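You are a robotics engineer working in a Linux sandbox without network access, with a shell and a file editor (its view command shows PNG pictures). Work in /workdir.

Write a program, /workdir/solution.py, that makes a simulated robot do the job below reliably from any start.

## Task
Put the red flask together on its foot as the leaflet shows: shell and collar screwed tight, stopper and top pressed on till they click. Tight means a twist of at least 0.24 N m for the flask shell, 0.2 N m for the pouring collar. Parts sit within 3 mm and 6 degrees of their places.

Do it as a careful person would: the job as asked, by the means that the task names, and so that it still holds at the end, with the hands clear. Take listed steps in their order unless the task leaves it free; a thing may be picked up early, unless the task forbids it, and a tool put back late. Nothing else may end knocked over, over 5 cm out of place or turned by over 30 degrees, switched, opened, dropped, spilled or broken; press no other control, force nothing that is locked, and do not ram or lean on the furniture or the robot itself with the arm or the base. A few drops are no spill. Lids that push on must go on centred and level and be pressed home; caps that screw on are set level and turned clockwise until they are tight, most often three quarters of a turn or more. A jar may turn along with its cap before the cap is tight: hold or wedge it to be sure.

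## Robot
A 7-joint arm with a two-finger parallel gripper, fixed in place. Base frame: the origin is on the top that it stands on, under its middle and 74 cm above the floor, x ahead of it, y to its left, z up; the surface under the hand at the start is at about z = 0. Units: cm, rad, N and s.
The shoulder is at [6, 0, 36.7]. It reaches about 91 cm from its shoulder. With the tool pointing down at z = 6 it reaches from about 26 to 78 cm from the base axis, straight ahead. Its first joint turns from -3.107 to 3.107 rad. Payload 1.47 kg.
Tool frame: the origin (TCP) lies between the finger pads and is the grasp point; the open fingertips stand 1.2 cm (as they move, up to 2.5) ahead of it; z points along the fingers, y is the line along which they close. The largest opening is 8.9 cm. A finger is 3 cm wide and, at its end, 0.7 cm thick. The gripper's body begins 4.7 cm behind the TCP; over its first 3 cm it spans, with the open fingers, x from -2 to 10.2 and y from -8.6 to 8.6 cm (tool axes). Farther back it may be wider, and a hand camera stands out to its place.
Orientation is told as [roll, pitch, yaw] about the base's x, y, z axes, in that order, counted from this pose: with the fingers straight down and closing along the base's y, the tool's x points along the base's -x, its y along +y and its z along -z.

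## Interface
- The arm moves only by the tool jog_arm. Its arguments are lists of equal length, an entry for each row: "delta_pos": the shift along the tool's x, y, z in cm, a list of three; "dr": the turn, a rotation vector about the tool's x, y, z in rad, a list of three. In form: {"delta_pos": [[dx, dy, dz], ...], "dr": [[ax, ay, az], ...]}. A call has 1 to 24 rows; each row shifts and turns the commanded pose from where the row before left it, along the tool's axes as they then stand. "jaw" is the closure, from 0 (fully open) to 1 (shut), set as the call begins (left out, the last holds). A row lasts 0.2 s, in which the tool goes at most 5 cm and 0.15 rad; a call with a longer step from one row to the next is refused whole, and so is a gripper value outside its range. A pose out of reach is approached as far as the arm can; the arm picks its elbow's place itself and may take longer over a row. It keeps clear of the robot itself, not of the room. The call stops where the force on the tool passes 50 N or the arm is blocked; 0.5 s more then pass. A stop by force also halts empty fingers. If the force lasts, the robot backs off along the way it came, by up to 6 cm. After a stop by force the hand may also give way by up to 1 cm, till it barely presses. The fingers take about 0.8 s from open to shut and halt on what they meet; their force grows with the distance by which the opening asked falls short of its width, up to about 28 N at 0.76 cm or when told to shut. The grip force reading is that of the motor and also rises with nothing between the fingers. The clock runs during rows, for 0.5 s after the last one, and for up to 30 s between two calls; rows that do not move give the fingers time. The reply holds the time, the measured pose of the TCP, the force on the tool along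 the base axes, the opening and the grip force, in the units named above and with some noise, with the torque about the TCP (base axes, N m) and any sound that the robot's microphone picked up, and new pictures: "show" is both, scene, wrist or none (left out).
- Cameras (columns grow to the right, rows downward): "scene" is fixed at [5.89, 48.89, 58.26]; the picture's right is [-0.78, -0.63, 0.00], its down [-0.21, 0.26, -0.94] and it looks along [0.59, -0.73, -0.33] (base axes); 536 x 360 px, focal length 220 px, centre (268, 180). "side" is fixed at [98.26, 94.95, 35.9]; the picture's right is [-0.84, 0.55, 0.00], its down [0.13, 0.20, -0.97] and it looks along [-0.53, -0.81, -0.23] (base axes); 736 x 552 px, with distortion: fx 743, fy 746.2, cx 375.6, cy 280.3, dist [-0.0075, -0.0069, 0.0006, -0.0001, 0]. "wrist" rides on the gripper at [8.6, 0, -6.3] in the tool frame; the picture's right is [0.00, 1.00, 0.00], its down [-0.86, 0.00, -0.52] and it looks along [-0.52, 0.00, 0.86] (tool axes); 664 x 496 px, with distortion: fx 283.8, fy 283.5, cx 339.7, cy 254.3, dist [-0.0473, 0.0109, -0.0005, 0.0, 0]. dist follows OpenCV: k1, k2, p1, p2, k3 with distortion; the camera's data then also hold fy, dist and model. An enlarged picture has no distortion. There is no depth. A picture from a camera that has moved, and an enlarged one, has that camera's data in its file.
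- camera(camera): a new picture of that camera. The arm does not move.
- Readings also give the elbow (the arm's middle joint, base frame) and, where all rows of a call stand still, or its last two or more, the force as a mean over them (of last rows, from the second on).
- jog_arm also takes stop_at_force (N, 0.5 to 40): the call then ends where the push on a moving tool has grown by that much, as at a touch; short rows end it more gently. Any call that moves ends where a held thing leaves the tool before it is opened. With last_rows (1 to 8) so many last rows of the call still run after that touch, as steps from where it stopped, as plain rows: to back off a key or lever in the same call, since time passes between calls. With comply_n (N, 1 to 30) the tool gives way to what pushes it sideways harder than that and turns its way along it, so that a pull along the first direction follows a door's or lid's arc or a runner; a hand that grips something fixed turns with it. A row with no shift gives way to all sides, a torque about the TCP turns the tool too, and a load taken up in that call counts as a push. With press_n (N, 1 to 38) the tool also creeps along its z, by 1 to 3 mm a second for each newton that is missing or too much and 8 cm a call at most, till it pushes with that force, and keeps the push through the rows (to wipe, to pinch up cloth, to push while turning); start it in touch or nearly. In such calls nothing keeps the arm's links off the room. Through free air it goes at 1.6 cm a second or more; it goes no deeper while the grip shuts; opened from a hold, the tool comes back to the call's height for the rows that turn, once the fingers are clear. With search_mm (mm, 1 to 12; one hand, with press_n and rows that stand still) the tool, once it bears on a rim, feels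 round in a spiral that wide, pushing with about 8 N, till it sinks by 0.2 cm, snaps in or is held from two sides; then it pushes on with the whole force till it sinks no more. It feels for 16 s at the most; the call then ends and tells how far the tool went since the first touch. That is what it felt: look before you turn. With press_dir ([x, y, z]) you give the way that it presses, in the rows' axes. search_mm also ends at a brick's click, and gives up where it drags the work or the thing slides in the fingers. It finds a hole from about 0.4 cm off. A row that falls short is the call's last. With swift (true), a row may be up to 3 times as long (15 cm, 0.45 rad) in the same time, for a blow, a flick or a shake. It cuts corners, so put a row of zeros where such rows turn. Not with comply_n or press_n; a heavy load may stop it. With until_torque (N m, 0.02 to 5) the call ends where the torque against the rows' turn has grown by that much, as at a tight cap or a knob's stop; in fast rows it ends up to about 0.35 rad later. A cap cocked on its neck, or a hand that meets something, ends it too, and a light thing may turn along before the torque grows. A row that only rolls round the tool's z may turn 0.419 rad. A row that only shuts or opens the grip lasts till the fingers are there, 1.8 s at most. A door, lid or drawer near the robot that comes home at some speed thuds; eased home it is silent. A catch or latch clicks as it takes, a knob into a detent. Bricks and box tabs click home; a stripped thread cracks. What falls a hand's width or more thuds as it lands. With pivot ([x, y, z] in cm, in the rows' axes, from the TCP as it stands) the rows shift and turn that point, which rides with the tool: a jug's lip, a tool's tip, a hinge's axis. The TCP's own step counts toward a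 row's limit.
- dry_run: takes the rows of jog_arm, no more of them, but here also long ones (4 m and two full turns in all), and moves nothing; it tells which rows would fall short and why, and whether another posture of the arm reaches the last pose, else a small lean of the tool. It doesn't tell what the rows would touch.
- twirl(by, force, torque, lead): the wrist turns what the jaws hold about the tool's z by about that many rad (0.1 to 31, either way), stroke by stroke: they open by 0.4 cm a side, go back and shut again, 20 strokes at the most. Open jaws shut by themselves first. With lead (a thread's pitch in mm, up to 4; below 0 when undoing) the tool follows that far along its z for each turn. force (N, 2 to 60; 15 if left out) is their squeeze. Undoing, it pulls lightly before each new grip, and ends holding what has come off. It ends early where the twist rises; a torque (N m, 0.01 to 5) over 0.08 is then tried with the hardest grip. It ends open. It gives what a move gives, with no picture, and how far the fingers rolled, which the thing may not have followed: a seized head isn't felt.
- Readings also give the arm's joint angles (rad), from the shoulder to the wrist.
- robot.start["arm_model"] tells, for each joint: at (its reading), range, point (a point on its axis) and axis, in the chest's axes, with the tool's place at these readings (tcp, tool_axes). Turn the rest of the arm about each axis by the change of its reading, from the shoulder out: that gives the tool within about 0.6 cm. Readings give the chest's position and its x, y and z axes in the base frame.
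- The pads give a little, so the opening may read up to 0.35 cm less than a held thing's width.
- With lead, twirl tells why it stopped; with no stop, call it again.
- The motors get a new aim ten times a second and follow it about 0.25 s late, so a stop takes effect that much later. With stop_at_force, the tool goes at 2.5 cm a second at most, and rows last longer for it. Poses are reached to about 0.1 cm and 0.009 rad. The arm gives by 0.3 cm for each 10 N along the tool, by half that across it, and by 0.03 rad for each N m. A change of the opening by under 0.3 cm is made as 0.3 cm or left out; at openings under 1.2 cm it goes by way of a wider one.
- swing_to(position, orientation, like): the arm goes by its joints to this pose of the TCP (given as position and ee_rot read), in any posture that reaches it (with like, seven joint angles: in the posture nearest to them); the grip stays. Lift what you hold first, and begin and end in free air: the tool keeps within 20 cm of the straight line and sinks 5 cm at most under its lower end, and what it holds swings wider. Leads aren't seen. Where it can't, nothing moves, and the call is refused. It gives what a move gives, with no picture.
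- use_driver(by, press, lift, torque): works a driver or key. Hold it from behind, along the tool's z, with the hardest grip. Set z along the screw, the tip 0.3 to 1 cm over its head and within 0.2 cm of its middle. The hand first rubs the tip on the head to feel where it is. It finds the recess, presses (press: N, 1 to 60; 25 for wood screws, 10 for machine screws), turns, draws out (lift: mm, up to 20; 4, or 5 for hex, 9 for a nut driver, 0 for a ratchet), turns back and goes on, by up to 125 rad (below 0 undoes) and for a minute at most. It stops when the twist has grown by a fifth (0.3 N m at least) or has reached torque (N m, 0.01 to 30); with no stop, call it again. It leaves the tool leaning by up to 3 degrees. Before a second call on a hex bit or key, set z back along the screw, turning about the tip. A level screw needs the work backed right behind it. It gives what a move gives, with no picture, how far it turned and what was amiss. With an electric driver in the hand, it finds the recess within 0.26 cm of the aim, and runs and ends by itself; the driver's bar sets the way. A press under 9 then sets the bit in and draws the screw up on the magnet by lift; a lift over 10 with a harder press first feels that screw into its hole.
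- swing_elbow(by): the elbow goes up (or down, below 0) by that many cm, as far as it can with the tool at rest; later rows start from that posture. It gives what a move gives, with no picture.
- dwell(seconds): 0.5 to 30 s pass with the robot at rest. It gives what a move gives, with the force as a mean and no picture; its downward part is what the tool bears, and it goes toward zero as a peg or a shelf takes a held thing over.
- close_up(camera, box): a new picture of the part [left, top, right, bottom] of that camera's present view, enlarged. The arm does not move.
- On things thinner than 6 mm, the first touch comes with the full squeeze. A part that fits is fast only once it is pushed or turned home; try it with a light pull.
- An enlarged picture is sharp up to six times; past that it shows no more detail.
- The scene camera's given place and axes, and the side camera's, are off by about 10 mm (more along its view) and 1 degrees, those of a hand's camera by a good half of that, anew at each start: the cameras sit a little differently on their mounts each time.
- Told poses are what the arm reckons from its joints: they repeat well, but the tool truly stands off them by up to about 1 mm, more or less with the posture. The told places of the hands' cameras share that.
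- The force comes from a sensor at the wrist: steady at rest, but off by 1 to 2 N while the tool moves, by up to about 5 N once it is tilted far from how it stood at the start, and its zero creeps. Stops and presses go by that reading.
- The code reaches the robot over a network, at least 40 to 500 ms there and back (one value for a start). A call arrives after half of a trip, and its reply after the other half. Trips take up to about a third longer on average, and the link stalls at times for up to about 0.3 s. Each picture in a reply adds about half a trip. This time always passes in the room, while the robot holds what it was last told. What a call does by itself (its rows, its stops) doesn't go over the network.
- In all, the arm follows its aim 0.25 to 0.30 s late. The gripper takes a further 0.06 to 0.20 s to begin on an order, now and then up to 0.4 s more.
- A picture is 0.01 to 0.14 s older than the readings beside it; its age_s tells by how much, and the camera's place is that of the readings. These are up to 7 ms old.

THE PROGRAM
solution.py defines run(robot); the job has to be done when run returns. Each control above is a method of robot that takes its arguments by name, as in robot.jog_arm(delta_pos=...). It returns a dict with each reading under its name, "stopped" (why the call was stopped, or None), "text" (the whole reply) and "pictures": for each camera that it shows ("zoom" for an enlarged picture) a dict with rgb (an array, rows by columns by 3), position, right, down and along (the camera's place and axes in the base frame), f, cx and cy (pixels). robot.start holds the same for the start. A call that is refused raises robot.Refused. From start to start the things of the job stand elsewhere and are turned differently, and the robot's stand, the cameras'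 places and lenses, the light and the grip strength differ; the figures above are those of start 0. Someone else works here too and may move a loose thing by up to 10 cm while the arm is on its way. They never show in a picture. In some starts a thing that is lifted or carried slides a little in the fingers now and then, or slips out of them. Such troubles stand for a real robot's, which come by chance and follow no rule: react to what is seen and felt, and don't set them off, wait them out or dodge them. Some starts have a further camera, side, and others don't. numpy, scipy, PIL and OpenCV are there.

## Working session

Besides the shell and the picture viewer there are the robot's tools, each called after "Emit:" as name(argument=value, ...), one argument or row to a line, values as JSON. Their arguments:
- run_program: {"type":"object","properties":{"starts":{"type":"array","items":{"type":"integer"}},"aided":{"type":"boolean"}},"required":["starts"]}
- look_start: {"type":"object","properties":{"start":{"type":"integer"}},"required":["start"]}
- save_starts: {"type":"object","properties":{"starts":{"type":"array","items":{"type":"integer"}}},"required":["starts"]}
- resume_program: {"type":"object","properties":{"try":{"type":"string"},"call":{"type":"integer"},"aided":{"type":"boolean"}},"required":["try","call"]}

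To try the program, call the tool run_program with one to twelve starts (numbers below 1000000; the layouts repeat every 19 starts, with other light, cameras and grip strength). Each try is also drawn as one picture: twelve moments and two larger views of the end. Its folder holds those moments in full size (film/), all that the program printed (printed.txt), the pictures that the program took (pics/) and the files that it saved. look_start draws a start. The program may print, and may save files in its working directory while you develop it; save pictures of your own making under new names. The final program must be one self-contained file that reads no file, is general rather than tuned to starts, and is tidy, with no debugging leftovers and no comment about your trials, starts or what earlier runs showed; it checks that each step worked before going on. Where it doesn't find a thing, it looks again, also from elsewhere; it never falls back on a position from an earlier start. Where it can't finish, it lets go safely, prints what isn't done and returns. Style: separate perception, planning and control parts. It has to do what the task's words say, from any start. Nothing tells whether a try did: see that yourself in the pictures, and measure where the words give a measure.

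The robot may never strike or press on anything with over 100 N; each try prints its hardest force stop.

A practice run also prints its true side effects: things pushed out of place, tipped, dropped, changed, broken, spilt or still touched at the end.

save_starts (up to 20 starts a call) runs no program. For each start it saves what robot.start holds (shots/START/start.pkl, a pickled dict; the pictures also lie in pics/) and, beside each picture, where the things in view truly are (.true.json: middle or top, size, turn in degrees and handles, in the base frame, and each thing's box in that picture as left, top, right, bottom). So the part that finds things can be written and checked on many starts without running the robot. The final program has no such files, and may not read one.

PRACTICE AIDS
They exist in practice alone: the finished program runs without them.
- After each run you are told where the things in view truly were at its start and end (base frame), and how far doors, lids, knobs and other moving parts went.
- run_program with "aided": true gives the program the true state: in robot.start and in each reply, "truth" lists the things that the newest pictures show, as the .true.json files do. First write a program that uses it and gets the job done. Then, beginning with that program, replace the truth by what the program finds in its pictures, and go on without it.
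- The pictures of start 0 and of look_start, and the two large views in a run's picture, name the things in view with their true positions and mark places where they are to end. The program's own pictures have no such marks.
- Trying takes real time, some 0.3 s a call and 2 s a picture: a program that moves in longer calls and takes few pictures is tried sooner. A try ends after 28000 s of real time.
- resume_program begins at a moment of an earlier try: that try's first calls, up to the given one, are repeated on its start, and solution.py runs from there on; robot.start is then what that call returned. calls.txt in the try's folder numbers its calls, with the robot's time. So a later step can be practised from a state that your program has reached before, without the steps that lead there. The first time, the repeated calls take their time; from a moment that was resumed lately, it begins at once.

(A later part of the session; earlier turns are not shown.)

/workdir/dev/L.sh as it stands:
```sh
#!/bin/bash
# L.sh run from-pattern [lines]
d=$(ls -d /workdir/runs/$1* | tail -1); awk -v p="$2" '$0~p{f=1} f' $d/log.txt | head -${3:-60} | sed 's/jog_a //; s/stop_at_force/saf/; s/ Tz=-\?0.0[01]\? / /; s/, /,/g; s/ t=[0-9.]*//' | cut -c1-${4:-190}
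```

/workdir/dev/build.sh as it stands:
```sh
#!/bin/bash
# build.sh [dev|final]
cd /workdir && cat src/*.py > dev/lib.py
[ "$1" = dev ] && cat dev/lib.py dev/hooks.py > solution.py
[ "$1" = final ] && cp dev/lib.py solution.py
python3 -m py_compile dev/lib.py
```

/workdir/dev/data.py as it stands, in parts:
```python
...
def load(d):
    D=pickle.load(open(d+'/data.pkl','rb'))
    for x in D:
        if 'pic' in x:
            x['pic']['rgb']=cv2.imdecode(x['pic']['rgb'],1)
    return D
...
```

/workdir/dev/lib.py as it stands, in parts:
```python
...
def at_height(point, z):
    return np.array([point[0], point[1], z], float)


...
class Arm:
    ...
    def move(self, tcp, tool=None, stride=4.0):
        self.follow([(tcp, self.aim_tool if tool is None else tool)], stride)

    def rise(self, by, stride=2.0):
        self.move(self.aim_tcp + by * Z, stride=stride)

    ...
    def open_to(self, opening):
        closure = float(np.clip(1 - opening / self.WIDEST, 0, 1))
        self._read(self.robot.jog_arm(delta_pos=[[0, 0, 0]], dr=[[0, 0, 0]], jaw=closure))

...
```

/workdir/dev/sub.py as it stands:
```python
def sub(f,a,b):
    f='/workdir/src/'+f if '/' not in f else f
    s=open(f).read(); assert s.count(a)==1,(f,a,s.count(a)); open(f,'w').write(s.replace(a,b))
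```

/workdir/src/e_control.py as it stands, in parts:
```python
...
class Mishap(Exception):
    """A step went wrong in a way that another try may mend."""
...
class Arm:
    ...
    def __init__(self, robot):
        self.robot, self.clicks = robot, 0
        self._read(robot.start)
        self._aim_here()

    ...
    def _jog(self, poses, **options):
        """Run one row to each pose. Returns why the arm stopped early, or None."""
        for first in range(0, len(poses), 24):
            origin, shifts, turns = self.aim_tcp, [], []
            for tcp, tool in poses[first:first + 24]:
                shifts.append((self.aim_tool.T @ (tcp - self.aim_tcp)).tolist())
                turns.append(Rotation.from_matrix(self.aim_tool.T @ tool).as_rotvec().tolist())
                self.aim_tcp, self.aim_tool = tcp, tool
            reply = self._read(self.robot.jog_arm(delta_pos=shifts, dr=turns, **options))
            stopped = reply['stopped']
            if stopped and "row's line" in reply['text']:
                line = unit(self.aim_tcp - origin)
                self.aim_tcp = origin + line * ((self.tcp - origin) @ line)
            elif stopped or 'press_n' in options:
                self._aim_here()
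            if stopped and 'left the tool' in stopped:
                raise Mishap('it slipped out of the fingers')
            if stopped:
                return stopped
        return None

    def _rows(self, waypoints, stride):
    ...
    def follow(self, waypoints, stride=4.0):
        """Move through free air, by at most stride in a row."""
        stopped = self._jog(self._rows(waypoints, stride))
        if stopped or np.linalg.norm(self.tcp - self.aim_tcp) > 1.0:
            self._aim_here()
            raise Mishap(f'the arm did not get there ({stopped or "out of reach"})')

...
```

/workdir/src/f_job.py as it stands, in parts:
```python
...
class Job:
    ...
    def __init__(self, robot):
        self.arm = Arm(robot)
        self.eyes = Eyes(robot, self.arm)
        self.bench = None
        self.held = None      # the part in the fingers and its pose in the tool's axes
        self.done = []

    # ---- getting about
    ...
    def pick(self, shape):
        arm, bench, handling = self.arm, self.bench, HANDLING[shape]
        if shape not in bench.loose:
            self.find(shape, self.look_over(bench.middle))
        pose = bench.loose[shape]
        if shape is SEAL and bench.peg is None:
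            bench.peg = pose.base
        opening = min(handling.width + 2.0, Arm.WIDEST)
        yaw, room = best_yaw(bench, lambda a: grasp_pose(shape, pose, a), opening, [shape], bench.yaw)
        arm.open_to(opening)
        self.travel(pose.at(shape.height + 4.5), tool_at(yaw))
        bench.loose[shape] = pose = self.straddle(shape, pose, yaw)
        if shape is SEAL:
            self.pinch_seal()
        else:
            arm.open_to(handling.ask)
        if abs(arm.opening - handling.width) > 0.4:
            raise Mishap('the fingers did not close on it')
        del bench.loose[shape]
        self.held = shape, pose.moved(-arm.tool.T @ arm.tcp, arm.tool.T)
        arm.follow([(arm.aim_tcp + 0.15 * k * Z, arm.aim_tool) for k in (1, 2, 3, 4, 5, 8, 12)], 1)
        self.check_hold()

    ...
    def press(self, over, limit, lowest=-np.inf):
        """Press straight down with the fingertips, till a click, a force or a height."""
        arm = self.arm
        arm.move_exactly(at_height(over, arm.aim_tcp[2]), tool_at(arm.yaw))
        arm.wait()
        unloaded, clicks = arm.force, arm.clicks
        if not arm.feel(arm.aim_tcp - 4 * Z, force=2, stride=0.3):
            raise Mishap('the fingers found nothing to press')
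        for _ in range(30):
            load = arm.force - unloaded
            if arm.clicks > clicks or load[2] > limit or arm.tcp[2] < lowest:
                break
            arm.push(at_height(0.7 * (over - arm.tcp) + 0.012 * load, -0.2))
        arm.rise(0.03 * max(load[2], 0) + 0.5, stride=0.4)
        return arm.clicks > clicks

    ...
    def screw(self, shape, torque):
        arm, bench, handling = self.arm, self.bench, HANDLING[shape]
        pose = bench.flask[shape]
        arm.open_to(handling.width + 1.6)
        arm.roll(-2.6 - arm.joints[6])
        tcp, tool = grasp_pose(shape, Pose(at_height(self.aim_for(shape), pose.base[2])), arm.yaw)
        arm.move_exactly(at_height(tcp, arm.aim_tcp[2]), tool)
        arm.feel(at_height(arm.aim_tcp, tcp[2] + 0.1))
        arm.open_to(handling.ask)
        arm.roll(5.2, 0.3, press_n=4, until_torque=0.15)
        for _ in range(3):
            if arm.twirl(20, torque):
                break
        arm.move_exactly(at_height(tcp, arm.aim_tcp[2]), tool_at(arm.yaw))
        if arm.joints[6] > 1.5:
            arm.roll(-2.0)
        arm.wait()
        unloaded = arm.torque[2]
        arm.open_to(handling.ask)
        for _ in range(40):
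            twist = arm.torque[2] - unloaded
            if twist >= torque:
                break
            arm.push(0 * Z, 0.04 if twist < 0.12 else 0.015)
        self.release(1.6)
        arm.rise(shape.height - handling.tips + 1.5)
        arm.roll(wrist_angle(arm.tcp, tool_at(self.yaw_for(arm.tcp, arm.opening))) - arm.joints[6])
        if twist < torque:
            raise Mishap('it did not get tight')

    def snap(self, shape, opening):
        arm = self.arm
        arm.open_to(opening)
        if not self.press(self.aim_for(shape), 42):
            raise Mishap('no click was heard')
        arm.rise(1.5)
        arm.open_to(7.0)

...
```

```bash
cd /workdir; dev/L.sh 023 "set_on liner" 85
```

```text
== set_on liner (call 70)
71 n=13 p=[56.16,11.9,16.07] e=[-0.002,0.004,-0.77] F=[0.5,0.1,-1.2] w=5.37 g=17.1 j7=-2.066
   FIT@72 liner 0.60 base [56.13,11.92,6.05] axis [0.001,-0.0,1.0] moved [-0.0,0.05,-0.01] err [-0.06,0.12,-0.0] tilt 0
73 n=1 p=[56.09,11.83,15.12] e=[-0.002,0.004,-0.77] F=[0.3,0.1,-1.1] w=5.37 g=16.8 j7=-2.061
74 saf=3 n=9 p=[56.13,11.83,13.45] e=[-0.002,0.004,-0.77] F=[0.2,-0.2,0.1] w=5.37 g=16.2 j7=-2.053 TOUCH
75 jaw=0.23 n=1 p=[56.13,11.82,13.45] e=[-0.002,0.003,-0.771] F=[0.4,-0.2,0.0] w=6.89 g=0.0 j7=-2.053
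76 n=5 p=[56.11,11.85,20.99] e=[0.0,0.003,-0.77] F=[0.0,-0.2,-0.2] w=6.89 g=0.1 j7=-2.082
   FIT@77 liner 0.63 base [56.08,11.96,3.43] axis [0.003,-0.004,1.0] moved [0.09,0.06,0.0] err [-0.0,0.13,0.08] tilt 0
== fasten liner (call 77)
== is_home liner (call 77)
78 n=1 p=[56.05,11.95,20.93] e=[-0.002,0.003,-0.77] F=[0.6,-0.2,-0.2] w=6.89 g=0.0 j7=-2.08
   FIT@79 liner 0.62 base [56.07,11.93,3.44] axis [0.003,-0.003,1.0] moved [-0.02,-0.02,-0.03] err [-0.01,0.11,0.09] tilt 0
   HOME True
== install seal (call 79)
== pick seal (call 79)
80 jaw=0.27 n=1 p=[56.06,11.94,20.94] e=[-0.002,0.003,-0.766] F=[0.5,0.0,-0.1] w=6.48 g=0.1 j7=-2.084
81 n=11 p=[67.57,31.72,8.68] e=[0.0,0.003,-0.766] F=[0.4,0.2,-0.3] w=6.48 g=0.1 j7=-1.805
   FIT@82 seal 0.72 base [67.67,31.37,3.43] axis [0.0,0.0,1.0] moved [-0.29,-0.11,0.06] err [-0.03,0.17,0.03] tilt 0
83 n=1 p=[67.66,31.38,8.68] e=[-0.002,0.003,-0.766] F=[0.5,0.0,-0.1] w=6.48 g=0.1 j7=-1.808
84 n=1 p=[67.66,31.42,8.57] e=[-0.002,0.003,-0.766] F=[0.5,0.3,-0.2] w=6.48 g=0.1 j7=-1.808
85 saf=4 n=7 p=[67.73,31.41,5.15] e=[-0.002,0.003,-0.766] F=[0.3,0.1,-0.2] w=6.48 g=0.1 j7=-1.808
   FIT@86 seal 0.74 base [67.67,31.34,3.41] axis [0.0,0.0,1.0] moved [-0.02,-0.01,0.02] err [-0.03,0.14,0.01] tilt 0
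87 n=1 p=[67.64,31.35,5.14] e=[0.0,0.003,-0.766] F=[0.6,0.1,-0.2] w=6.48 g=0.0 j7=-1.808
88 dwell seconds=0.5 p=[67.64,31.35,5.14] e=[-0.002,0.003,-0.766] F=[0.6,0.1,0.1] w=6.48 g=0.0 j7=-1.808
89 jaw=0.5 n=1 p=[67.55,31.37,5.14] e=[0.0,0.0,-0.766] F=[0.6,0.0,-0.2] w=4.4 g=0.3 j7=-1.801
90 dwell seconds=0.5 p=[67.54,31.35,5.12] e=[-0.002,0.0,-0.766] F=[0.6,-0.1,-0.4] w=4.43 g=1.1 j7=-1.803
91 n=7 p=[67.59,31.3,6.93] e=[-0.002,0.0,-0.766] F=[0.4,0.4,-0.5] w=4.4 g=0.5 j7=-1.803
   FIT@92 seal 0.76 base [67.57,31.36,5.26] axis [0.007,-0.007,1.0] moved [0.16,-0.06,-0.04] err [-0.13,0.16,0.06] tilt 0
== set_on seal (call 92)
93 n=22 p=[56.13,11.8,19.93] e=[0.0,-0.01,-0.766] F=[0.4,0.2,-0.1] w=4.43 g=0.6 j7=-2.056
   FIT@94 seal 0.74 base [56.16,11.84,18.26] axis [-0.005,0.001,1.0] moved [-0.04,0.02,0.0] err [-0.04,0.14,0.06] tilt 1
95 n=1 p=[56.0,11.86,19.12] e=[0.0,-0.011,-0.765] F=[0.5,0.0,-0.5] w=4.4 g=0.5 j7=-2.051
96 n=1 p=[56.14,11.84,19.13] e=[0.0,-0.011,-0.766] F=[0.3,-0.1,-0.4] w=4.4 g=0.7 j7=-2.051
97 saf=2 n=3 p=[56.17,11.89,18.38] e=[0.0,-0.011,-0.766] F=[0.2,0.0,0.6] w=4.48 g=1.9 j7=-2.046 TOUCH
98 jaw=0.4 n=1 p=[56.16,11.89,18.37] e=[0.0,-0.011,-0.766] F=[0.3,0.1,0.0] w=5.37 g=0.0 j7=-2.046
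99 n=2 p=[56.08,11.82,21.2] e=[0.0,-0.002,-0.766] F=[0.4,0.0,-0.3] w=5.37 g=0.1 j7=-2.07
   FIT@100 seal 0.77 base [56.18,11.89,16.83] axis [0.044,-0.011,0.999] moved [-0.01,-0.05,-0.13] err [-0.01,0.09,0.03] tilt 2
== fasten seal (call 100)
101 jaw=0.57 n=1 p=[56.08,11.84,21.16] e=[0.0,-0.002,-0.766] F=[0.4,0.1,-0.1] w=3.75 g=0.0 j7=-2.07
102 n=1 p=[56.08,11.84,21.16] e=[0.0,-0.002,-0.766] F=[0.2,0.1,-0.2] w=3.75 g=0.0 j7=-2.07
103 dwell seconds=0.5 p=[56.08,11.84,21.16] e=[0.0,-0.002,-0.766] F=[0.3,0.1,-0.1] w=3.75 g=0.0 j7=-2.07
104 saf=2 n=14 p=[56.06,11.94,19.84] e=[0.0,-0.002,-0.766] F=[0.6,-0.1,0.0] w=3.75 g=0.1 j7=-2.061 TOUCH
105 n=1 p=[56.14,11.85,19.79] e=[0.0,-0.002,-0.766] F=[-0.1,-0.1,2.7] w=3.75 g=0.6 j7=-2.063
106 n=1 p=[56.24,11.9,19.72] e=[0.002,-0.004,-0.766] F=[-0.1,0.0,5.0] w=3.75 g=0.4 j7=-2.061
107 n=1 p=[56.23,11.93,19.67] e=[0.005,-0.005,-0.764] F=[0.3,0.2,6.7] w=3.75 g=0.5 j7=-2.061
108 n=1 p=[56.26,11.93,19.66] e=[0.005,-0.007,-0.764] F=[-0.1,0.2,8.8] w=3.81 g=0.9 j7=-2.059
109 n=1 p=[56.2,11.92,19.64] e=[0.009,-0.009,-0.765] F=[0.2,0.3,11.3] w=3.81 g=0.9 j7=-2.059
110 n=1 p=[56.16,11.89,19.49] e=[0.011,-0.01,-0.765] F=[0.5,0.1,12.2] w=3.83 g=2.0 j7=-2.059
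111 n=1 p=[56.17,11.89,19.48] e=[0.011,-0.01,-0.765] F=[0.0,-0.1,14.0] w=3.83 g=2.0 j7=-2.059
112 n=1 p=[56.19,11.86,19.27] e=[0.011,-0.01,-0.765] F=[-0.1,-0.2,14.4] w=3.83 g=2.2 j7=-2.058
113 n=1 p=[56.11,11.87,19.09] e=[0.012,-0.012,-0.765] F=[0.6,-0.1,13.9] w=3.83 g=2.6 j7=-2.056
114 n=1 p=[56.17,11.9,18.86] e=[0.012,-0.012,-0.765] F=[0.2,0.0,14.0] w=3.83 g=2.5 j7=-2.056
115 n=1 p=[56.06,11.92,18.74] e=[0.012,-0.012,-0.765] F=[0.9,0.0,14.1] w=3.83 g=2.4 j7=-2.054
116 n=1 p=[56.12,11.9,18.52] e=[0.012,-0.012,-0.765] F=[0.6,-0.3,15.0] w=3.89 g=3.0 j7=-2.053
117 n=1 p=[56.13,11.85,18.5] e=[0.012,-0.012,-0.765] F=[0.0,0.1,17.1] w=3.92 g=3.7 j7=-2.053
118 n=1 p=[56.18,11.89,18.47] e=[0.011,-0.014,-0.764] F=[-1.2,-0.5,21.0] w=3.97 g=4.8 j7=-2.049
119 n=3 p=[55.88,11.85,18.6] e=[0.01,-0.007,-0.765] F=[0.3,0.3,0.8] w=3.75 g=0.2 j7=-2.058 stopped in row 3: the held thing left the tool; the commanded pose is now the measured one
!! fasten Mishap('it slipped out of the fingers')
120 jaw=0.44 n=1 p=[55.87,11.87,18.58] e=[0.01,-0.007,-0.765] F=[0.6,0.3,-0.1] w=4.97 g=0.1 j7=-2.058
121 n=2 p=[55.78,11.87,22.98] e=[0.01,-0.007,-0.765] F=[0.6,0.1,-0.3] w=4.97 g=0.0 j7=-2.08
== fasten seal (call 121)
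122 jaw=0.57 n=1 p=[55.9,11.87,22.96] e=[0.01,-0.007,-0.765] F=[0.5,0.1,-0.2] w=3.75 g=0.1 j7=-2.08
123 n=1 p=[56.12,11.92,22.98] e=[0.002,0.004,-0.765] F=[0.1,0.0,-0.2] w=3.75 g=0.1 j7=-2.082
124 dwell seconds=0.5 p=[56.11,11.92,22.98] e=[0.002,0.004,-0.765] F=[0.3,0.1,-0.3] w=3.75 g=0.1 j7=-2.082
125 saf=2 n=14 p=[56.13,11.87,18.92] e=[0.002,0.004,-0.765] F=[0.4,0.0,0.0] w=3.75 g=0.0 j7=-2.063
!! fasten Mishap('the fingers found nothing to press')
126 jaw=0.44 n=1 p=[56.13,11.87,18.93] e=[0.002,0.004,-0.765] F=[0.5,0.0,-0.1] w=4.97 g=0.1 j7=-2.063
127 n=1 p=[56.1,11.89,22.88] e=[0.003,0.002,-0.763] F=[0.4,-0.1,-0.4] w=4.97 g=0.0 j7=-2.082
== fasten seal (call 127)
128 jaw=0.57 n=1 p=[56.13,11.87,22.88] e=[0.002,0.004,-0.763] F=[0.5,0.1,-0.1] w=3.75 g=0.1 j7=-2.082
129 n=1 p=[56.12,11.9,23.01] e=[0.002,-0.007,-0.764] F=[0.4,0.2,0.0] w=3.75 g=0.0 j7=-2.073
130 dwell seconds=0.5 p=[56.11,11.89,22.98] e=[0.002,-0.005,-0.763] F=[0.4,0.0,0.1] w=3.75 g=0.1 j7=-2.073
131 saf=2 n=14 p=[56.08,11.95,18.99] e=[0.0,-0.005,-0.763] F=[0.3,0.1,0.2] w=3.75 g=0.0 j7=-2.051
!! fasten Mishap('the fingers found nothing to press')
132 jaw=0.44 n=1 p=[56.07,11.93,18.97] e=[0.0,-0.005,-0.763] F=[0.4,0.1,0.2] w=4.97 g=0.2 j7=-2.051
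133 n=1 p=[56.01,11.91,22.97] e=[0.002,-0.007,-0.763] F=[0.4,0.0,-0.2] w=4.97 g=0.1 j7=-2.072
== fasten seal (call 133)
134 jaw=0.57 n=1 p=[56.04,11.9,23.0] e=[0.002,-0.007,-0.763] F=[0.4,0.0,-0.2] w=3.75 g=0.1 j7=-2.072
135 dwell seconds=0.5 p=[56.04,11.89,23.0] e=[0.002,-0.007,-0.763] F=[0.5,0.0,-0.3] w=3.75 g=0.2 j7=-2.072
136 saf=2 n=14 p=[56.11,11.84,18.9] e=[0.002,-0.005,-0.763] F=[0.4,-0.2,-0.1] w=3.75 g=0.0 j7=-2.051
!! fasten Mishap('the fingers found nothing to press')
137 jaw=0.44 n=1 p=[56.11,11.85,18.89] e=[0.002,-0.005,-0.763] F=[0.5,0.0,-0.1] w=4.97 g=0.1 j7=-2.051
138 n=1 p=[56.09,11.92,22.99] e=[0.002,-0.007,-0.763] F=[0.1,0.0,-0.5] w=4.97 g=0.1 j7=-2.072
== fasten seal (call 138)
139 jaw=0.57 n=1 p=[56.13,11.91,22.98] e=[0.002,-0.007,-0.763] F=[0.4,-0.1,-0.3] w=3.75 g=0.1 j7=-2.072
```

```bash
cd /workdir; python3 - <<'E'
import sys; sys.path.insert(0,'dev')
from sub import sub
sub('e_control.py',"""            if stopped and 'left the tool' in stopped:
                raise Mishap('it slipped out of the fingers')
""","""            if stopped and 'left the tool' in stopped and self.carrying:
                raise Mishap('it slipped out of the fingers')
""")
sub('e_control.py',"self.robot, self.clicks = robot, 0","self.robot, self.clicks, self.carrying = robot, 0, False")
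sub('e_control.py',"""        stopped = self._jog(self._rows(waypoints, stride))
        if stopped or""","""        stopped = self._jog(self._rows(waypoints, stride))
        if stopped and 'left the tool' in stopped:
            stopped = self._jog(self._rows(waypoints[-1:], stride))
        if stopped or""")
sub('f_job.py',"        self.held = None\n\n    def flask_top","        self.held, self.arm.carrying = None, False\n\n    def flask_top")
sub('f_job.py',"        del bench.loose[shape]\n","        del bench.loose[shape]\n        arm.carrying = True\n")
sub('f_job.py',"arm.aim_tcp - 4 * Z, force=2","at_height(arm.aim_tcp, over[2] - 0.5), force=2")
E
dev/build.sh dev
```

```text
(no output)
```

Emit:
run_program(
  starts=[3],
  aided=true,
)

```text
start 3: the program ran to its end; ended at 512 s after 259 calls; force stops 0; side effects: none; picture: runs/024_start3/film.png
truly, at the start (base frame, cm): rubber cushion middle [61.0, 25.2, 3.3], turned -135.0 degrees; glass liner middle [51.5, -1.3, 9.3], turned -135.0 degrees; neck seal middle [67.7, 31.2, 3.7], turned -135.0 degrees; flask shell middle [43.7, -9.1, 9.8], turned -135.0 degrees; pouring collar middle [42.6, 7.6, 3.7], turned -135.0 degrees; flask stopper middle [36.3, 1.2, 4.2], turned -135.0 degrees; flask top middle [70.9, 21.0, 4.8], turned -135.0 degrees; flask foot middle [56.1, 11.8, 3.5], turned -135.0 degrees; flask board middle [56.1, 11.8, 1.8], turned -135.0 degrees
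truly, at the end (base frame, cm): rubber cushion middle [56.1, 11.8, 3.8], turned -137.0 degrees; glass liner middle [56.1, 11.8, 10.3], turned -73.0 degrees; neck seal middle [56.1, 11.9, 15.9], turned -140.0 degrees; flask shell middle [56.1, 11.8, 10.8], turned -137.0 degrees; pouring collar middle [56.1, 11.8, 17.9], turned -138.0 degrees; flask stopper middle [56.1, 11.8, 19.1], turned -134.0 degrees; flask top middle [56.1, 11.8, 19.5], turned -135.0 degrees; flask foot middle [56.1, 11.8, 3.5], turned -137.0 degrees; flask board middle [56.1, 11.8, 1.8], turned -135.0 degrees; flask leaflet middle [90.9, 10.7, 13.3], turned -135.0 degrees
The flask is assembled.
```

```bash
cd /workdir; dev/L.sh 024 "is_home seal" 175 200 | sed 's/ e=\[[^]]*\]//'
```

```text
== is_home seal (call 120)
121 n=3 p=[56.06,12.03,21.25] F=[0.5,0.1,-0.4] w=3.75 g=0.0 j7=-2.063
   FIT@122 seal 0.83 base [56.0,12.05,15.64] axis [0.001,-0.003,1.0] moved [0.04,-0.03,-0.03] err [-0.1,0.15,0.04] tilt 0
   HOME True
== install shell (call 122)
== pick shell (call 122)
123 jaw=0.29 n=1 p=[56.06,12.0,21.21] F=[0.4,0.0,-0.2] w=6.29 g=0.1 j7=-2.063
124 n=9 p=[43.98,-8.93,21.75] F=[0.4,-0.1,-0.3] w=6.29 g=0.1 j7=-2.608
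   FIT@125 shell 0.72 base [43.62,-8.92,2.5] axis [0.0,0.0,1.0] moved [0.25,-0.3,-0.06] err [-0.08,0.18,0.1] tilt 0
126 n=1 p=[43.58,-8.94,21.73] F=[0.6,0.1,-0.3] w=6.29 g=0.0 j7=-2.611
127 saf=4 n=8 p=[43.61,-8.96,18.22] F=[0.5,0.0,-0.1] w=6.29 g=0.0 j7=-2.606
   FIT@128 shell 0.72 base [43.61,-8.9,2.48] axis [0.0,0.0,1.0] moved [0.01,0.0,0.02] err [-0.09,0.2,0.08] tilt 0
129 jaw=1.0 n=1 p=[43.63,-8.96,18.25] F=[0.7,0.4,0.1] w=4.29 g=27.5 j7=-2.604
130 n=7 p=[43.56,-8.95,20.01] F=[0.3,-0.1,-1.2] w=4.29 g=27.7 j7=-2.608
   FIT@131 shell 0.73 base [43.58,-8.9,4.23] axis [-0.0,-0.003,1.0] moved [0.0,0.02,0.01] err [-0.03,0.18,0.03] tilt 0
== set_on shell (call 131)
132 n=23 p=[55.96,11.89,34.14] F=[0.4,-0.1,-1.0] w=4.29 g=28.0 j7=-2.108
   FIT@133 shell 0.72 base [55.95,11.93,18.36] axis [0.001,-0.003,1.0] moved [-0.02,-0.02,0.0] err [-0.04,0.11,0.06] tilt 0
134 n=1 p=[55.97,11.86,33.24] F=[0.4,-0.2,-0.7] w=4.29 g=28.3 j7=-2.107
135 saf=3 n=24 p=[55.85,11.82,21.73] F=[0.5,-0.3,-0.9] w=4.29 g=27.3 j7=-2.072
136 saf=3 n=6 p=[55.94,11.83,20.16] F=[0.3,0.4,0.0] w=4.29 g=27.7 j7=-2.061 TOUCH
137 jaw=0.35 n=1 p=[55.94,11.83,20.16] F=[0.5,0.1,-0.1] w=5.81 g=0.0 j7=-2.061
138 n=2 p=[55.87,11.81,23.02] F=[0.3,-0.2,-0.1] w=5.81 g=0.1 j7=-2.073
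   FIT@139 shell 0.74 base [55.94,11.95,4.38] axis [0.002,-0.003,1.0] moved [0.08,0.11,-0.0] err [-0.05,0.13,0.08] tilt 0
== fasten shell (call 139)
140 jaw=0.34 n=1 p=[55.87,11.85,23.01] F=[0.1,0.0,-0.1] w=5.81 g=0.1 j7=-2.073
141 n=2 p=[55.89,11.82,23.02] F=[0.4,0.0,0.1] w=5.81 g=0.1 j7=-2.585
142 n=1 p=[56.05,11.91,23.0] F=[0.2,-0.1,-0.3] w=5.81 g=0.0 j7=-2.581
143 saf=3.0 n=6 p=[55.97,11.94,20.22] F=[0.3,0.2,-0.1] w=5.81 g=0.0 j7=-2.564
144 jaw=1.0 n=1 p=[56.01,11.91,20.27] F=[0.6,-1.2,2.4] w=4.29 g=27.5 j7=-2.574
145 press_n=4 until_torque=0.15 n=18 p=[56.05,11.91,20.0] F=[0.0,-1.3,3.1] Tz=0.06 w=4.29 g=28.4 j7=2.421
146 twirl by=20 force=25 torque=0.36 lead=3 p=[56.04,11.88,19.43] F=[0.2,-0.1,-0.2] w=6.4 g=0.0 j7=-0.311 fingers rolled: 13.491 strokes: 7 stopped: the twist at the wrist rose t
147 n=1 p=[56.04,11.88,19.43] F=[0.3,-0.2,-0.1] w=6.4 g=0.0 j7=-0.311
148 dwell seconds=0.5 p=[56.04,11.88,19.43] F=[0.3,-0.2,-0.2] w=6.4 g=0.0 j7=-0.311
149 jaw=1.0 n=1 p=[56.03,11.9,19.42] F=[0.4,-0.4,-0.4] w=4.16 g=27.7 j7=-0.305
150 n=1 p=[56.04,11.88,19.42] F=[0.7,-1.0,-0.2] Tz=0.27 w=4.16 g=27.9 j7=-0.278
151 n=1 p=[56.05,11.89,19.42] F=[0.6,-0.7,-0.1] Tz=0.46 w=4.16 g=27.9 j7=-0.265
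152 jaw=0.35 n=1 p=[56.05,11.89,19.42] F=[0.2,0.2,-0.3] w=5.81 g=0.0 j7=-0.257
153 n=2 p=[56.08,11.91,22.44] F=[0.5,-0.1,-0.7] w=5.81 g=0.2 j7=-0.264
154 n=5 p=[56.04,11.86,22.39] F=[0.4,-0.1,-0.4] w=5.81 g=0.1 j7=-2.079
== is_home shell (call 154)
155 n=1 p=[55.98,11.98,23.03] F=[0.3,0.2,-0.5] w=5.81 g=0.2 j7=-2.077
   FIT@156 shell 0.74 base [55.97,12.0,3.51] axis [0.001,-0.003,1.0] moved [0.01,0.05,-0.1] err [-0.12,0.18,0.11] tilt 0
   HOME True
== install collar (call 156)
== pick collar (call 156)
157 jaw=0.2 n=1 p=[55.99,11.98,22.99] F=[0.3,0.0,-0.5] w=7.07 g=0.0 j7=-2.075
158 n=8 p=[42.72,7.61,9.48] F=[0.2,-0.1,-0.4] w=7.07 g=0.1 j7=-2.014
   FIT@159 collar 0.74 base [42.59,7.64,2.42] axis [0.0,0.0,1.0] moved [0.11,-0.01,-0.04] err [-0.01,0.04,0.02] tilt 0
160 n=1 p=[42.61,7.63,9.48] F=[0.7,0.0,-0.4] w=7.07 g=0.0 j7=-2.014
161 saf=4 n=9 p=[42.63,7.59,5.42] F=[0.3,-0.1,-0.2] w=7.07 g=0.1 j7=-1.92
   FIT@162 collar 0.76 base [42.57,7.67,2.42] axis [0.0,0.0,1.0] moved [0.03,0.01,-0.0] err [-0.03,0.07,0.02] tilt 0
163 n=1 p=[42.58,7.65,5.48] F=[0.4,-0.1,-0.1] w=7.07 g=0.1 j7=-1.916
164 jaw=1.0 n=1 p=[42.59,7.65,5.48] F=[0.4,-0.2,0.1] w=5.08 g=27.4 j7=-1.916
165 n=7 p=[42.54,7.68,7.22] F=[0.0,-0.4,-0.5] w=5.08 g=27.4 j7=-1.953
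   FIT@166 collar 0.74 base [42.58,7.67,4.18] axis [0.002,-0.001,1.0] moved [-0.06,0.02,-0.02] err [-0.12,0.07,-0.02] tilt 0
== set_on collar (call 166)
167 n=18 p=[56.03,11.95,22.72] F=[0.2,-0.1,-0.5] w=5.08 g=28.2 j7=-2.04
   FIT@168 collar 0.72 base [56.06,11.95,19.71] axis [0.001,-0.001,1.0] moved [0.02,0.0,-0.03] err [-0.04,0.05,0.01] tilt 0
169 n=1 p=[56.0,11.94,21.83] F=[0.4,-0.2,-0.4] w=5.08 g=27.8 j7=-2.035
170 saf=3 n=11 p=[56.01,11.92,20.6] F=[0.6,-0.5,0.6] Tz=0.02 w=5.08 g=27.9 j7=-2.026 TOUCH
171 jaw=0.26 n=1 p=[56.01,11.92,20.59] F=[0.2,0.0,0.0] w=6.59 g=0.0 j7=-2.026
172 n=3 p=[55.93,11.92,23.97] F=[0.4,-0.3,-0.3] w=6.59 g=0.1 j7=-2.049
   FIT@173 collar 0.71 base [56.05,11.93,17.53] axis [0.001,-0.001,1.0] moved [-0.0,0.01,0.06] err [-0.05,0.13,0.03] tilt 0
== fasten collar (call 173)
174 jaw=0.25 n=1 p=[55.93,11.94,23.95] F=[0.3,-0.1,-0.4] w=6.59 g=0.0 j7=-2.049
175 n=2 p=[55.94,11.92,23.99] F=[0.4,0.1,-0.7] w=6.59 g=0.1 j7=-2.592
176 n=1 p=[56.02,12.01,23.97] F=[0.5,-0.2,-0.5] w=6.59 g=0.1 j7=-2.587
177 saf=3.0 n=7 p=[56.02,11.98,20.55] F=[0.4,-0.2,-0.2] w=6.59 g=0.0 j7=-2.56
178 jaw=1.0 n=1 p=[56.04,11.95,20.6] F=[0.1,-0.6,-0.2] Tz=0.02 w=5.08 g=27.7 j7=-2.562
179 press_n=4 until_torque=0.15 n=18 p=[56.05,11.93,20.34] F=[-0.9,-1.2,3.9] Tz=0.04 w=5.08 g=27.9 j7=2.428
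180 twirl by=20 force=25 torque=0.31 lead=3 p=[56.05,11.82,19.63] F=[0.7,-0.3,-0.6] w=7.53 g=0.1 j7=-0.482 fingers rolled: 13.387 strokes: 7 stopped: the twist at the wrist ros
181 n=1 p=[55.97,11.9,19.66] F=[0.4,0.0,-0.5] w=7.53 g=0.1 j7=-0.463
182 dwell seconds=0.5 p=[55.96,11.94,19.65] F=[0.4,-0.2,-0.5] w=7.53 g=0.0 j7=-0.463
183 jaw=1.0 n=1 p=[55.98,11.92,19.66] F=[0.8,-0.4,-0.4] w=5.08 g=27.3 j7=-0.464
184 n=1 p=[55.97,11.91,19.65] F=[0.7,-0.3,-0.6] Tz=0.06 w=5.08 g=26.7 j7=-0.426
185 n=1 p=[56.0,11.91,19.65] F=[1.5,-0.8,-0.5] Tz=0.37 w=5.08 g=27.8 j7=-0.401
186 jaw=0.25 n=1 p=[56.01,11.92,19.65] F=[0.5,-0.1,-0.4] w=6.72 g=0.2 j7=-0.379
187 n=2 p=[56.0,11.91,23.03] F=[0.2,0.0,-0.5] w=6.72 g=0.2 j7=-0.389
188 n=5 p=[56.01,12.0,23.07] F=[0.2,0.0,-0.5] w=6.72 g=0.1 j7=-2.091
== is_home collar (call 188)
189 n=1 p=[56.0,11.87,23.97] F=[0.4,-0.2,-0.7] w=6.72 g=0.0 j7=-2.094
   FIT@190 collar 0.72 base [56.02,11.9,16.67] axis [-0.0,0.0,1.0] moved [0.0,-0.04,-0.06] err [-0.08,0.1,0.07] tilt 0
   HOME True
== install stopper (call 190)
== pick stopper (call 190)
191 jaw=0.39 n=1 p=[56.02,11.88,23.98] F=[0.4,-0.4,-0.6] w=5.4 g=0.1 j7=-2.093
192 n=11 p=[36.39,1.16,10.59] F=[0.4,-0.2,-0.3] w=5.4 g=0.0 j7=-2.332
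   FIT@193 stopper 0.68 base [36.23,1.32,2.44] axis [0.0,0.0,1.0] moved [0.26,-0.02,-0.03] err [-0.07,0.12,0.04] tilt 0
194 n=1 p=[36.17,1.37,10.57] F=[0.6,0.0,-0.6] w=5.4 g=0.2 j7=-2.328
195 n=1 p=[36.19,1.36,10.57] F=[0.6,0.1,-0.6] w=5.4 g=0.0 j7=-2.33
196 saf=4 n=8 p=[36.22,1.28,6.85] F=[0.3,-0.2,-0.4] w=5.4 g=0.0 j7=-2.149
   FIT@197 stopper 0.67 base [36.23,1.32,2.44] axis [0.0,0.0,1.0] moved [0.0,-0.0,0.0] err [-0.07,0.12,0.04] tilt 0
198 jaw=1.0 n=1 p=[36.22,1.28,6.87] F=[0.2,-0.3,0.2] w=3.4 g=28.5 j7=-2.149
199 n=7 p=[36.21,1.28,8.63] F=[0.6,-0.3,-0.6] w=3.4 g=28.1 j7=-2.225
   FIT@200 stopper 0.68 base [36.24,1.33,4.21] axis [-0.001,0.0,1.0] moved [-0.01,0.03,-0.01] err [-0.06,0.13,0.01] tilt 0
== set_on stopper (call 200)
201 n=23 p=[56.12,11.84,24.98] F=[0.4,0.0,-0.5] w=3.4 g=28.6 j7=-2.065
   FIT@202 stopper 0.70 base [56.11,11.86,20.55] axis [-0.0,-0.002,1.0] moved [0.01,-0.06,0.01] err [-0.09,0.15,0.05] tilt 0
203 n=1 p=[56.13,11.83,24.08] F=[0.4,-0.1,-0.4] w=3.4 g=28.0 j7=-2.059
204 n=1 p=[56.05,11.91,24.06] F=[0.2,-0.2,-0.3] w=3.4 g=27.4 j7=-2.058
205 saf=3 n=12 p=[56.1,11.89,21.81] F=[-0.2,-0.3,0.3] w=3.4 g=27.9 j7=-2.046 TOUCH
206 jaw=0.45 n=1 p=[56.1,11.89,21.8] F=[0.5,-0.3,-0.2] w=4.83 g=0.1 j7=-2.046
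207 n=2 p=[56.08,11.9,24.83] F=[0.4,-0.1,-0.3] w=4.83 g=0.1 j7=-2.061
   FIT@208 stopper 0.71 base [56.03,11.93,17.41] axis [0.002,-0.001,1.0] moved [0.06,-0.03,-0.03] err [-0.07,0.13,0.01] tilt 0
== fasten stopper (call 208)
209 jaw=0.89 n=1 p=[56.05,11.93,24.79] F=[0.5,-0.4,-0.7] w=0.92 g=0.1 j7=-2.061
210 n=1 p=[56.1,11.85,24.77] F=[0.4,-0.3,-0.6] w=0.92 g=0.1 j7=-2.063
211 n=1 p=[56.06,11.93,24.75] F=[0.7,-0.3,-0.3] w=0.92 g=0.1 j7=-2.07
212 dwell seconds=0.5 p=[56.06,11.93,24.75] F=[0.6,-0.4,-0.4] w=0.92 g=0.2 j7=-2.07
213 saf=2 n=21 p=[56.11,11.96,23.44] F=[0.3,0.0,0.5] w=0.92 g=0.1 j7=-2.061 TOUCH
214 n=1 p=[56.08,11.93,23.44] F=[0.5,0.1,2.8] w=0.92 g=0.2 j7=-2.063
215 n=1 p=[56.08,11.95,23.43] F=[0.7,-0.4,5.4] w=0.92 g=0.0 j7=-2.061
216 n=1 p=[56.1,11.91,23.42] F=[0.0,0.4,8.3] w=0.92 g=0.2 j7=-2.063
217 n=1 p=[56.13,11.94,23.41] F=[-0.9,-0.2,11.7] w=0.92 g=0.1 j7=-2.061
218 n=1 p=[56.12,11.97,23.4] F=[-0.9,-1.0,14.2] w=0.92 g=0.1 j7=-2.059
219 n=1 p=[56.08,11.91,23.4] F=[-0.8,0.5,16.8] w=0.92 g=0.1 j7=-2.063
220 n=1 p=[56.03,11.92,23.33] F=[-0.5,0.1,17.3] w=0.92 g=0.2 j7=-2.061 heard: snap
221 n=3 p=[55.82,11.83,23.38] F=[2.3,0.7,3.7] Tz=0.03 w=0.97 g=1.0 j7=-2.066
222 n=1 p=[55.55,11.73,24.5] F=[0.4,-0.2,-0.6] w=0.92 g=0.0 j7=-2.073
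223 jaw=0.21 n=1 p=[55.58,11.74,24.52] F=[0.5,-0.2,-0.4] w=6.97 g=0.1 j7=-2.073
== is_home stopper (call 223)
224 n=1 p=[56.07,11.95,24.76] F=[0.2,-0.6,-0.8] w=6.97 g=0.1 j7=-2.068
   FIT@225 stopper 0.69 base [55.98,11.95,17.29] axis [0.002,-0.001,1.0] moved [0.05,-0.02,0.02] err [-0.11,0.14,-0.01] tilt 0
   HOME True
== install top (call 225)
== pick top (call 225)
226 jaw=0.11 n=1 p=[56.06,11.93,24.78] F=[0.2,-0.5,-0.8] w=7.97 g=0.1 j7=-2.068
227 n=10 p=[70.89,21.5,11.67] F=[0.2,-0.4,-1.0] w=7.97 g=0.0 j7=-1.93
   FIT@228 top 0.76 base [70.9,21.1,2.4] axis [0.0,0.0,1.0] moved [-0.24,-0.17,0.03] err [-0.0,0.1,0.0] tilt 0
229 n=1 p=[70.96,21.14,11.7] F=[0.7,-0.2,-0.7] w=7.97 g=0.0 j7=-1.936
230 saf=4 n=11 p=[70.95,21.14,6.3] F=[0.3,-0.3,-0.4] w=7.97 g=0.0 j7=-1.93
   FIT@231 top 0.68 base [70.9,21.1,2.38] axis [0.0,0.0,1.0] moved [-0.0,-0.01,0.02] err [-0.0,0.1,-0.02] tilt 0
232 n=1 p=[70.87,21.06,6.35] F=[0.5,-0.4,-0.6] w=7.97 g=0.0 j7=-1.93
233 jaw=1.0 n=1 p=[70.86,21.08,6.35] F=[0.6,-0.2,-0.3] w=5.89 g=28.0 j7=-1.93
234 n=7 p=[70.89,21.14,8.18] F=[0.4,-0.3,-1.0] w=5.89 g=28.1 j7=-1.93
   FIT@235 top 0.73 base [70.89,21.2,4.21] axis [0.001,-0.003,1.0] moved [0.05,0.01,0.0] err [-0.0,0.09,0.01] tilt 0
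== set_on top (call 235)
236 n=20 p=[56.05,11.8,26.16] F=[0.4,0.1,-0.8] w=5.89 g=27.4 j7=-2.068
   FIT@237 top 0.71 base [56.06,11.87,22.19] axis [0.0,-0.003,1.0] moved [0.01,0.0,-0.01] err [-0.04,0.16,-0.01] tilt 0
238 n=1 p=[56.13,11.88,25.22] F=[0.4,-0.1,-0.7] w=5.89 g=28.0 j7=-2.063
239 n=1 p=[56.06,11.78,25.22] F=[0.5,-0.1,-0.9] w=5.89 g=27.8 j7=-2.065
240 saf=3 n=19 p=[56.07,11.85,21.14] F=[0.2,0.1,0.0] w=5.89 g=27.5 j7=-2.039 TOUCH
241 jaw=0.17 n=1 p=[56.06,11.86,21.13] F=[0.5,-0.3,-0.4] w=7.4 g=0.2 j7=-2.039
242 n=4 p=[56.01,11.77,25.81] F=[0.8,-0.3,-0.7] w=7.4 g=0.0 j7=-2.066
   FIT@243 top 0.73 base [56.07,11.9,17.19] axis [0.001,-0.003,1.0] moved [-0.01,-0.01,-0.01] err [-0.03,0.09,-0.01] tilt 0
== fasten top (call 243)
244 jaw=0.72 n=1 p=[55.99,11.79,25.77] F=[0.5,-0.2,-0.6] w=2.43 g=0.1 j7=-2.066
245 n=1 p=[56.09,11.88,25.76] F=[0.2,-0.2,-0.7] w=2.43 g=0.0 j7=-2.065
246 dwell seconds=0.5 p=[56.09,11.87,25.77] F=[0.2,-0.1,-0.9] w=2.43 g=0.0 j7=-2.065
247 saf=2 n=24 p=[56.19,11.89,24.46] F=[0.1,-0.3,0.0] w=2.43 g=0.2 j7=-2.058 TOUCH
248 n=1 p=[56.09,11.9,24.46] F=[0.9,-0.4,2.5] w=2.43 g=0.3 j7=-2.056
249 n=1 p=[56.09,11.93,24.45] F=[0.5,-0.6,5.6] w=2.43 g=0.2 j7=-2.054
250 n=1 p=[56.09,11.93,24.43] F=[0.3,-0.5,8.3] w=2.48 g=0.1 j7=-2.056
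251 n=1 p=[56.1,11.92,24.42] F=[0.0,-0.2,11.2] w=2.48 g=1.1 j7=-2.056
252 n=1 p=[56.12,11.9,24.41] F=[-0.5,-0.1,12.9] w=2.48 g=0.9 j7=-2.056
253 n=1 p=[56.08,11.89,24.28] F=[0.3,-0.3,14.3] w=2.51 g=1.4 j7=-2.056 heard: snap
254 n=3 p=[55.87,11.88,24.38] F=[1.9,-0.2,2.5] w=2.48 g=1.0 j7=-2.058
255 n=1 p=[55.68,11.8,25.7] F=[0.3,-0.2,-0.5] w=2.43 g=0.2 j7=-2.066
256 jaw=0.21 n=1 p=[55.75,11.84,25.67] F=[0.3,-0.1,-0.8] w=6.99 g=0.0 j7=-2.066
== is_home top (call 256)
257 n=1 p=[56.07,11.87,25.75] F=[0.7,-0.2,-0.8] w=6.99 g=0.1 j7=-2.065
   FIT@258 top 0.73 base [56.05,11.91,17.07] axis [0.001,-0.002,1.0] moved [0.02,-0.01,0.04] err [-0.05,0.1,-0.03] tilt 0
   HOME True
259 n=4 p=[56.15,11.86,33.81] F=[0.6,-0.3,-0.9] w=6.99 g=0.0 j7=-2.094
cpu 18.482429677
```

View /workdir/runs/024_start3/film.png

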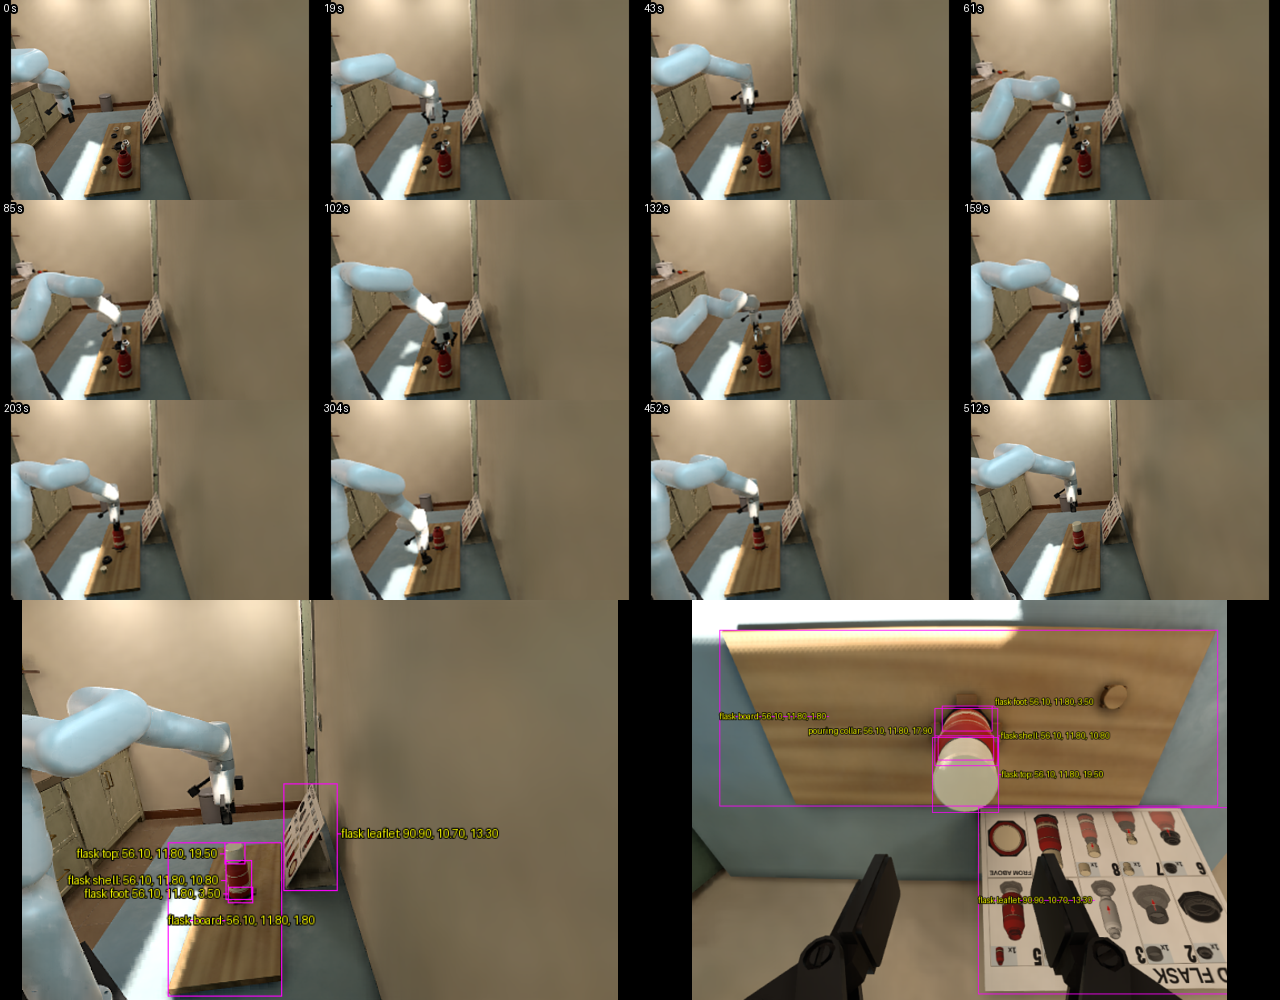

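```bash
cd /workdir; python3 - <<'E'
import sys; sys.path.insert(0,'dev')
from sub import sub
sub('f_job.py',"""        for _ in range(30):
            load""","""        touch = arm.aim_tcp
        for _ in range(30):
            load""")
sub('f_job.py',"""        arm.rise(0.03 * max(load[2], 0) + 0.5, stride=0.4)
""","""        arm.move(at_height(touch, arm.tcp[2] + 0.1), stride=0.4)
        arm.rise(1.5, stride=0.5)
""")
sub('f_job.py',"""        arm.rise(1.5)
        arm.open_to(7.0)""","""        arm.open_to(7.0)""")
sub('f_job.py',"0.04 if twist < 0.12 else 0.015","0.02 if twist < 0.04 else 0.006")
E
dev/build.sh dev
```

```text
(no output)
```

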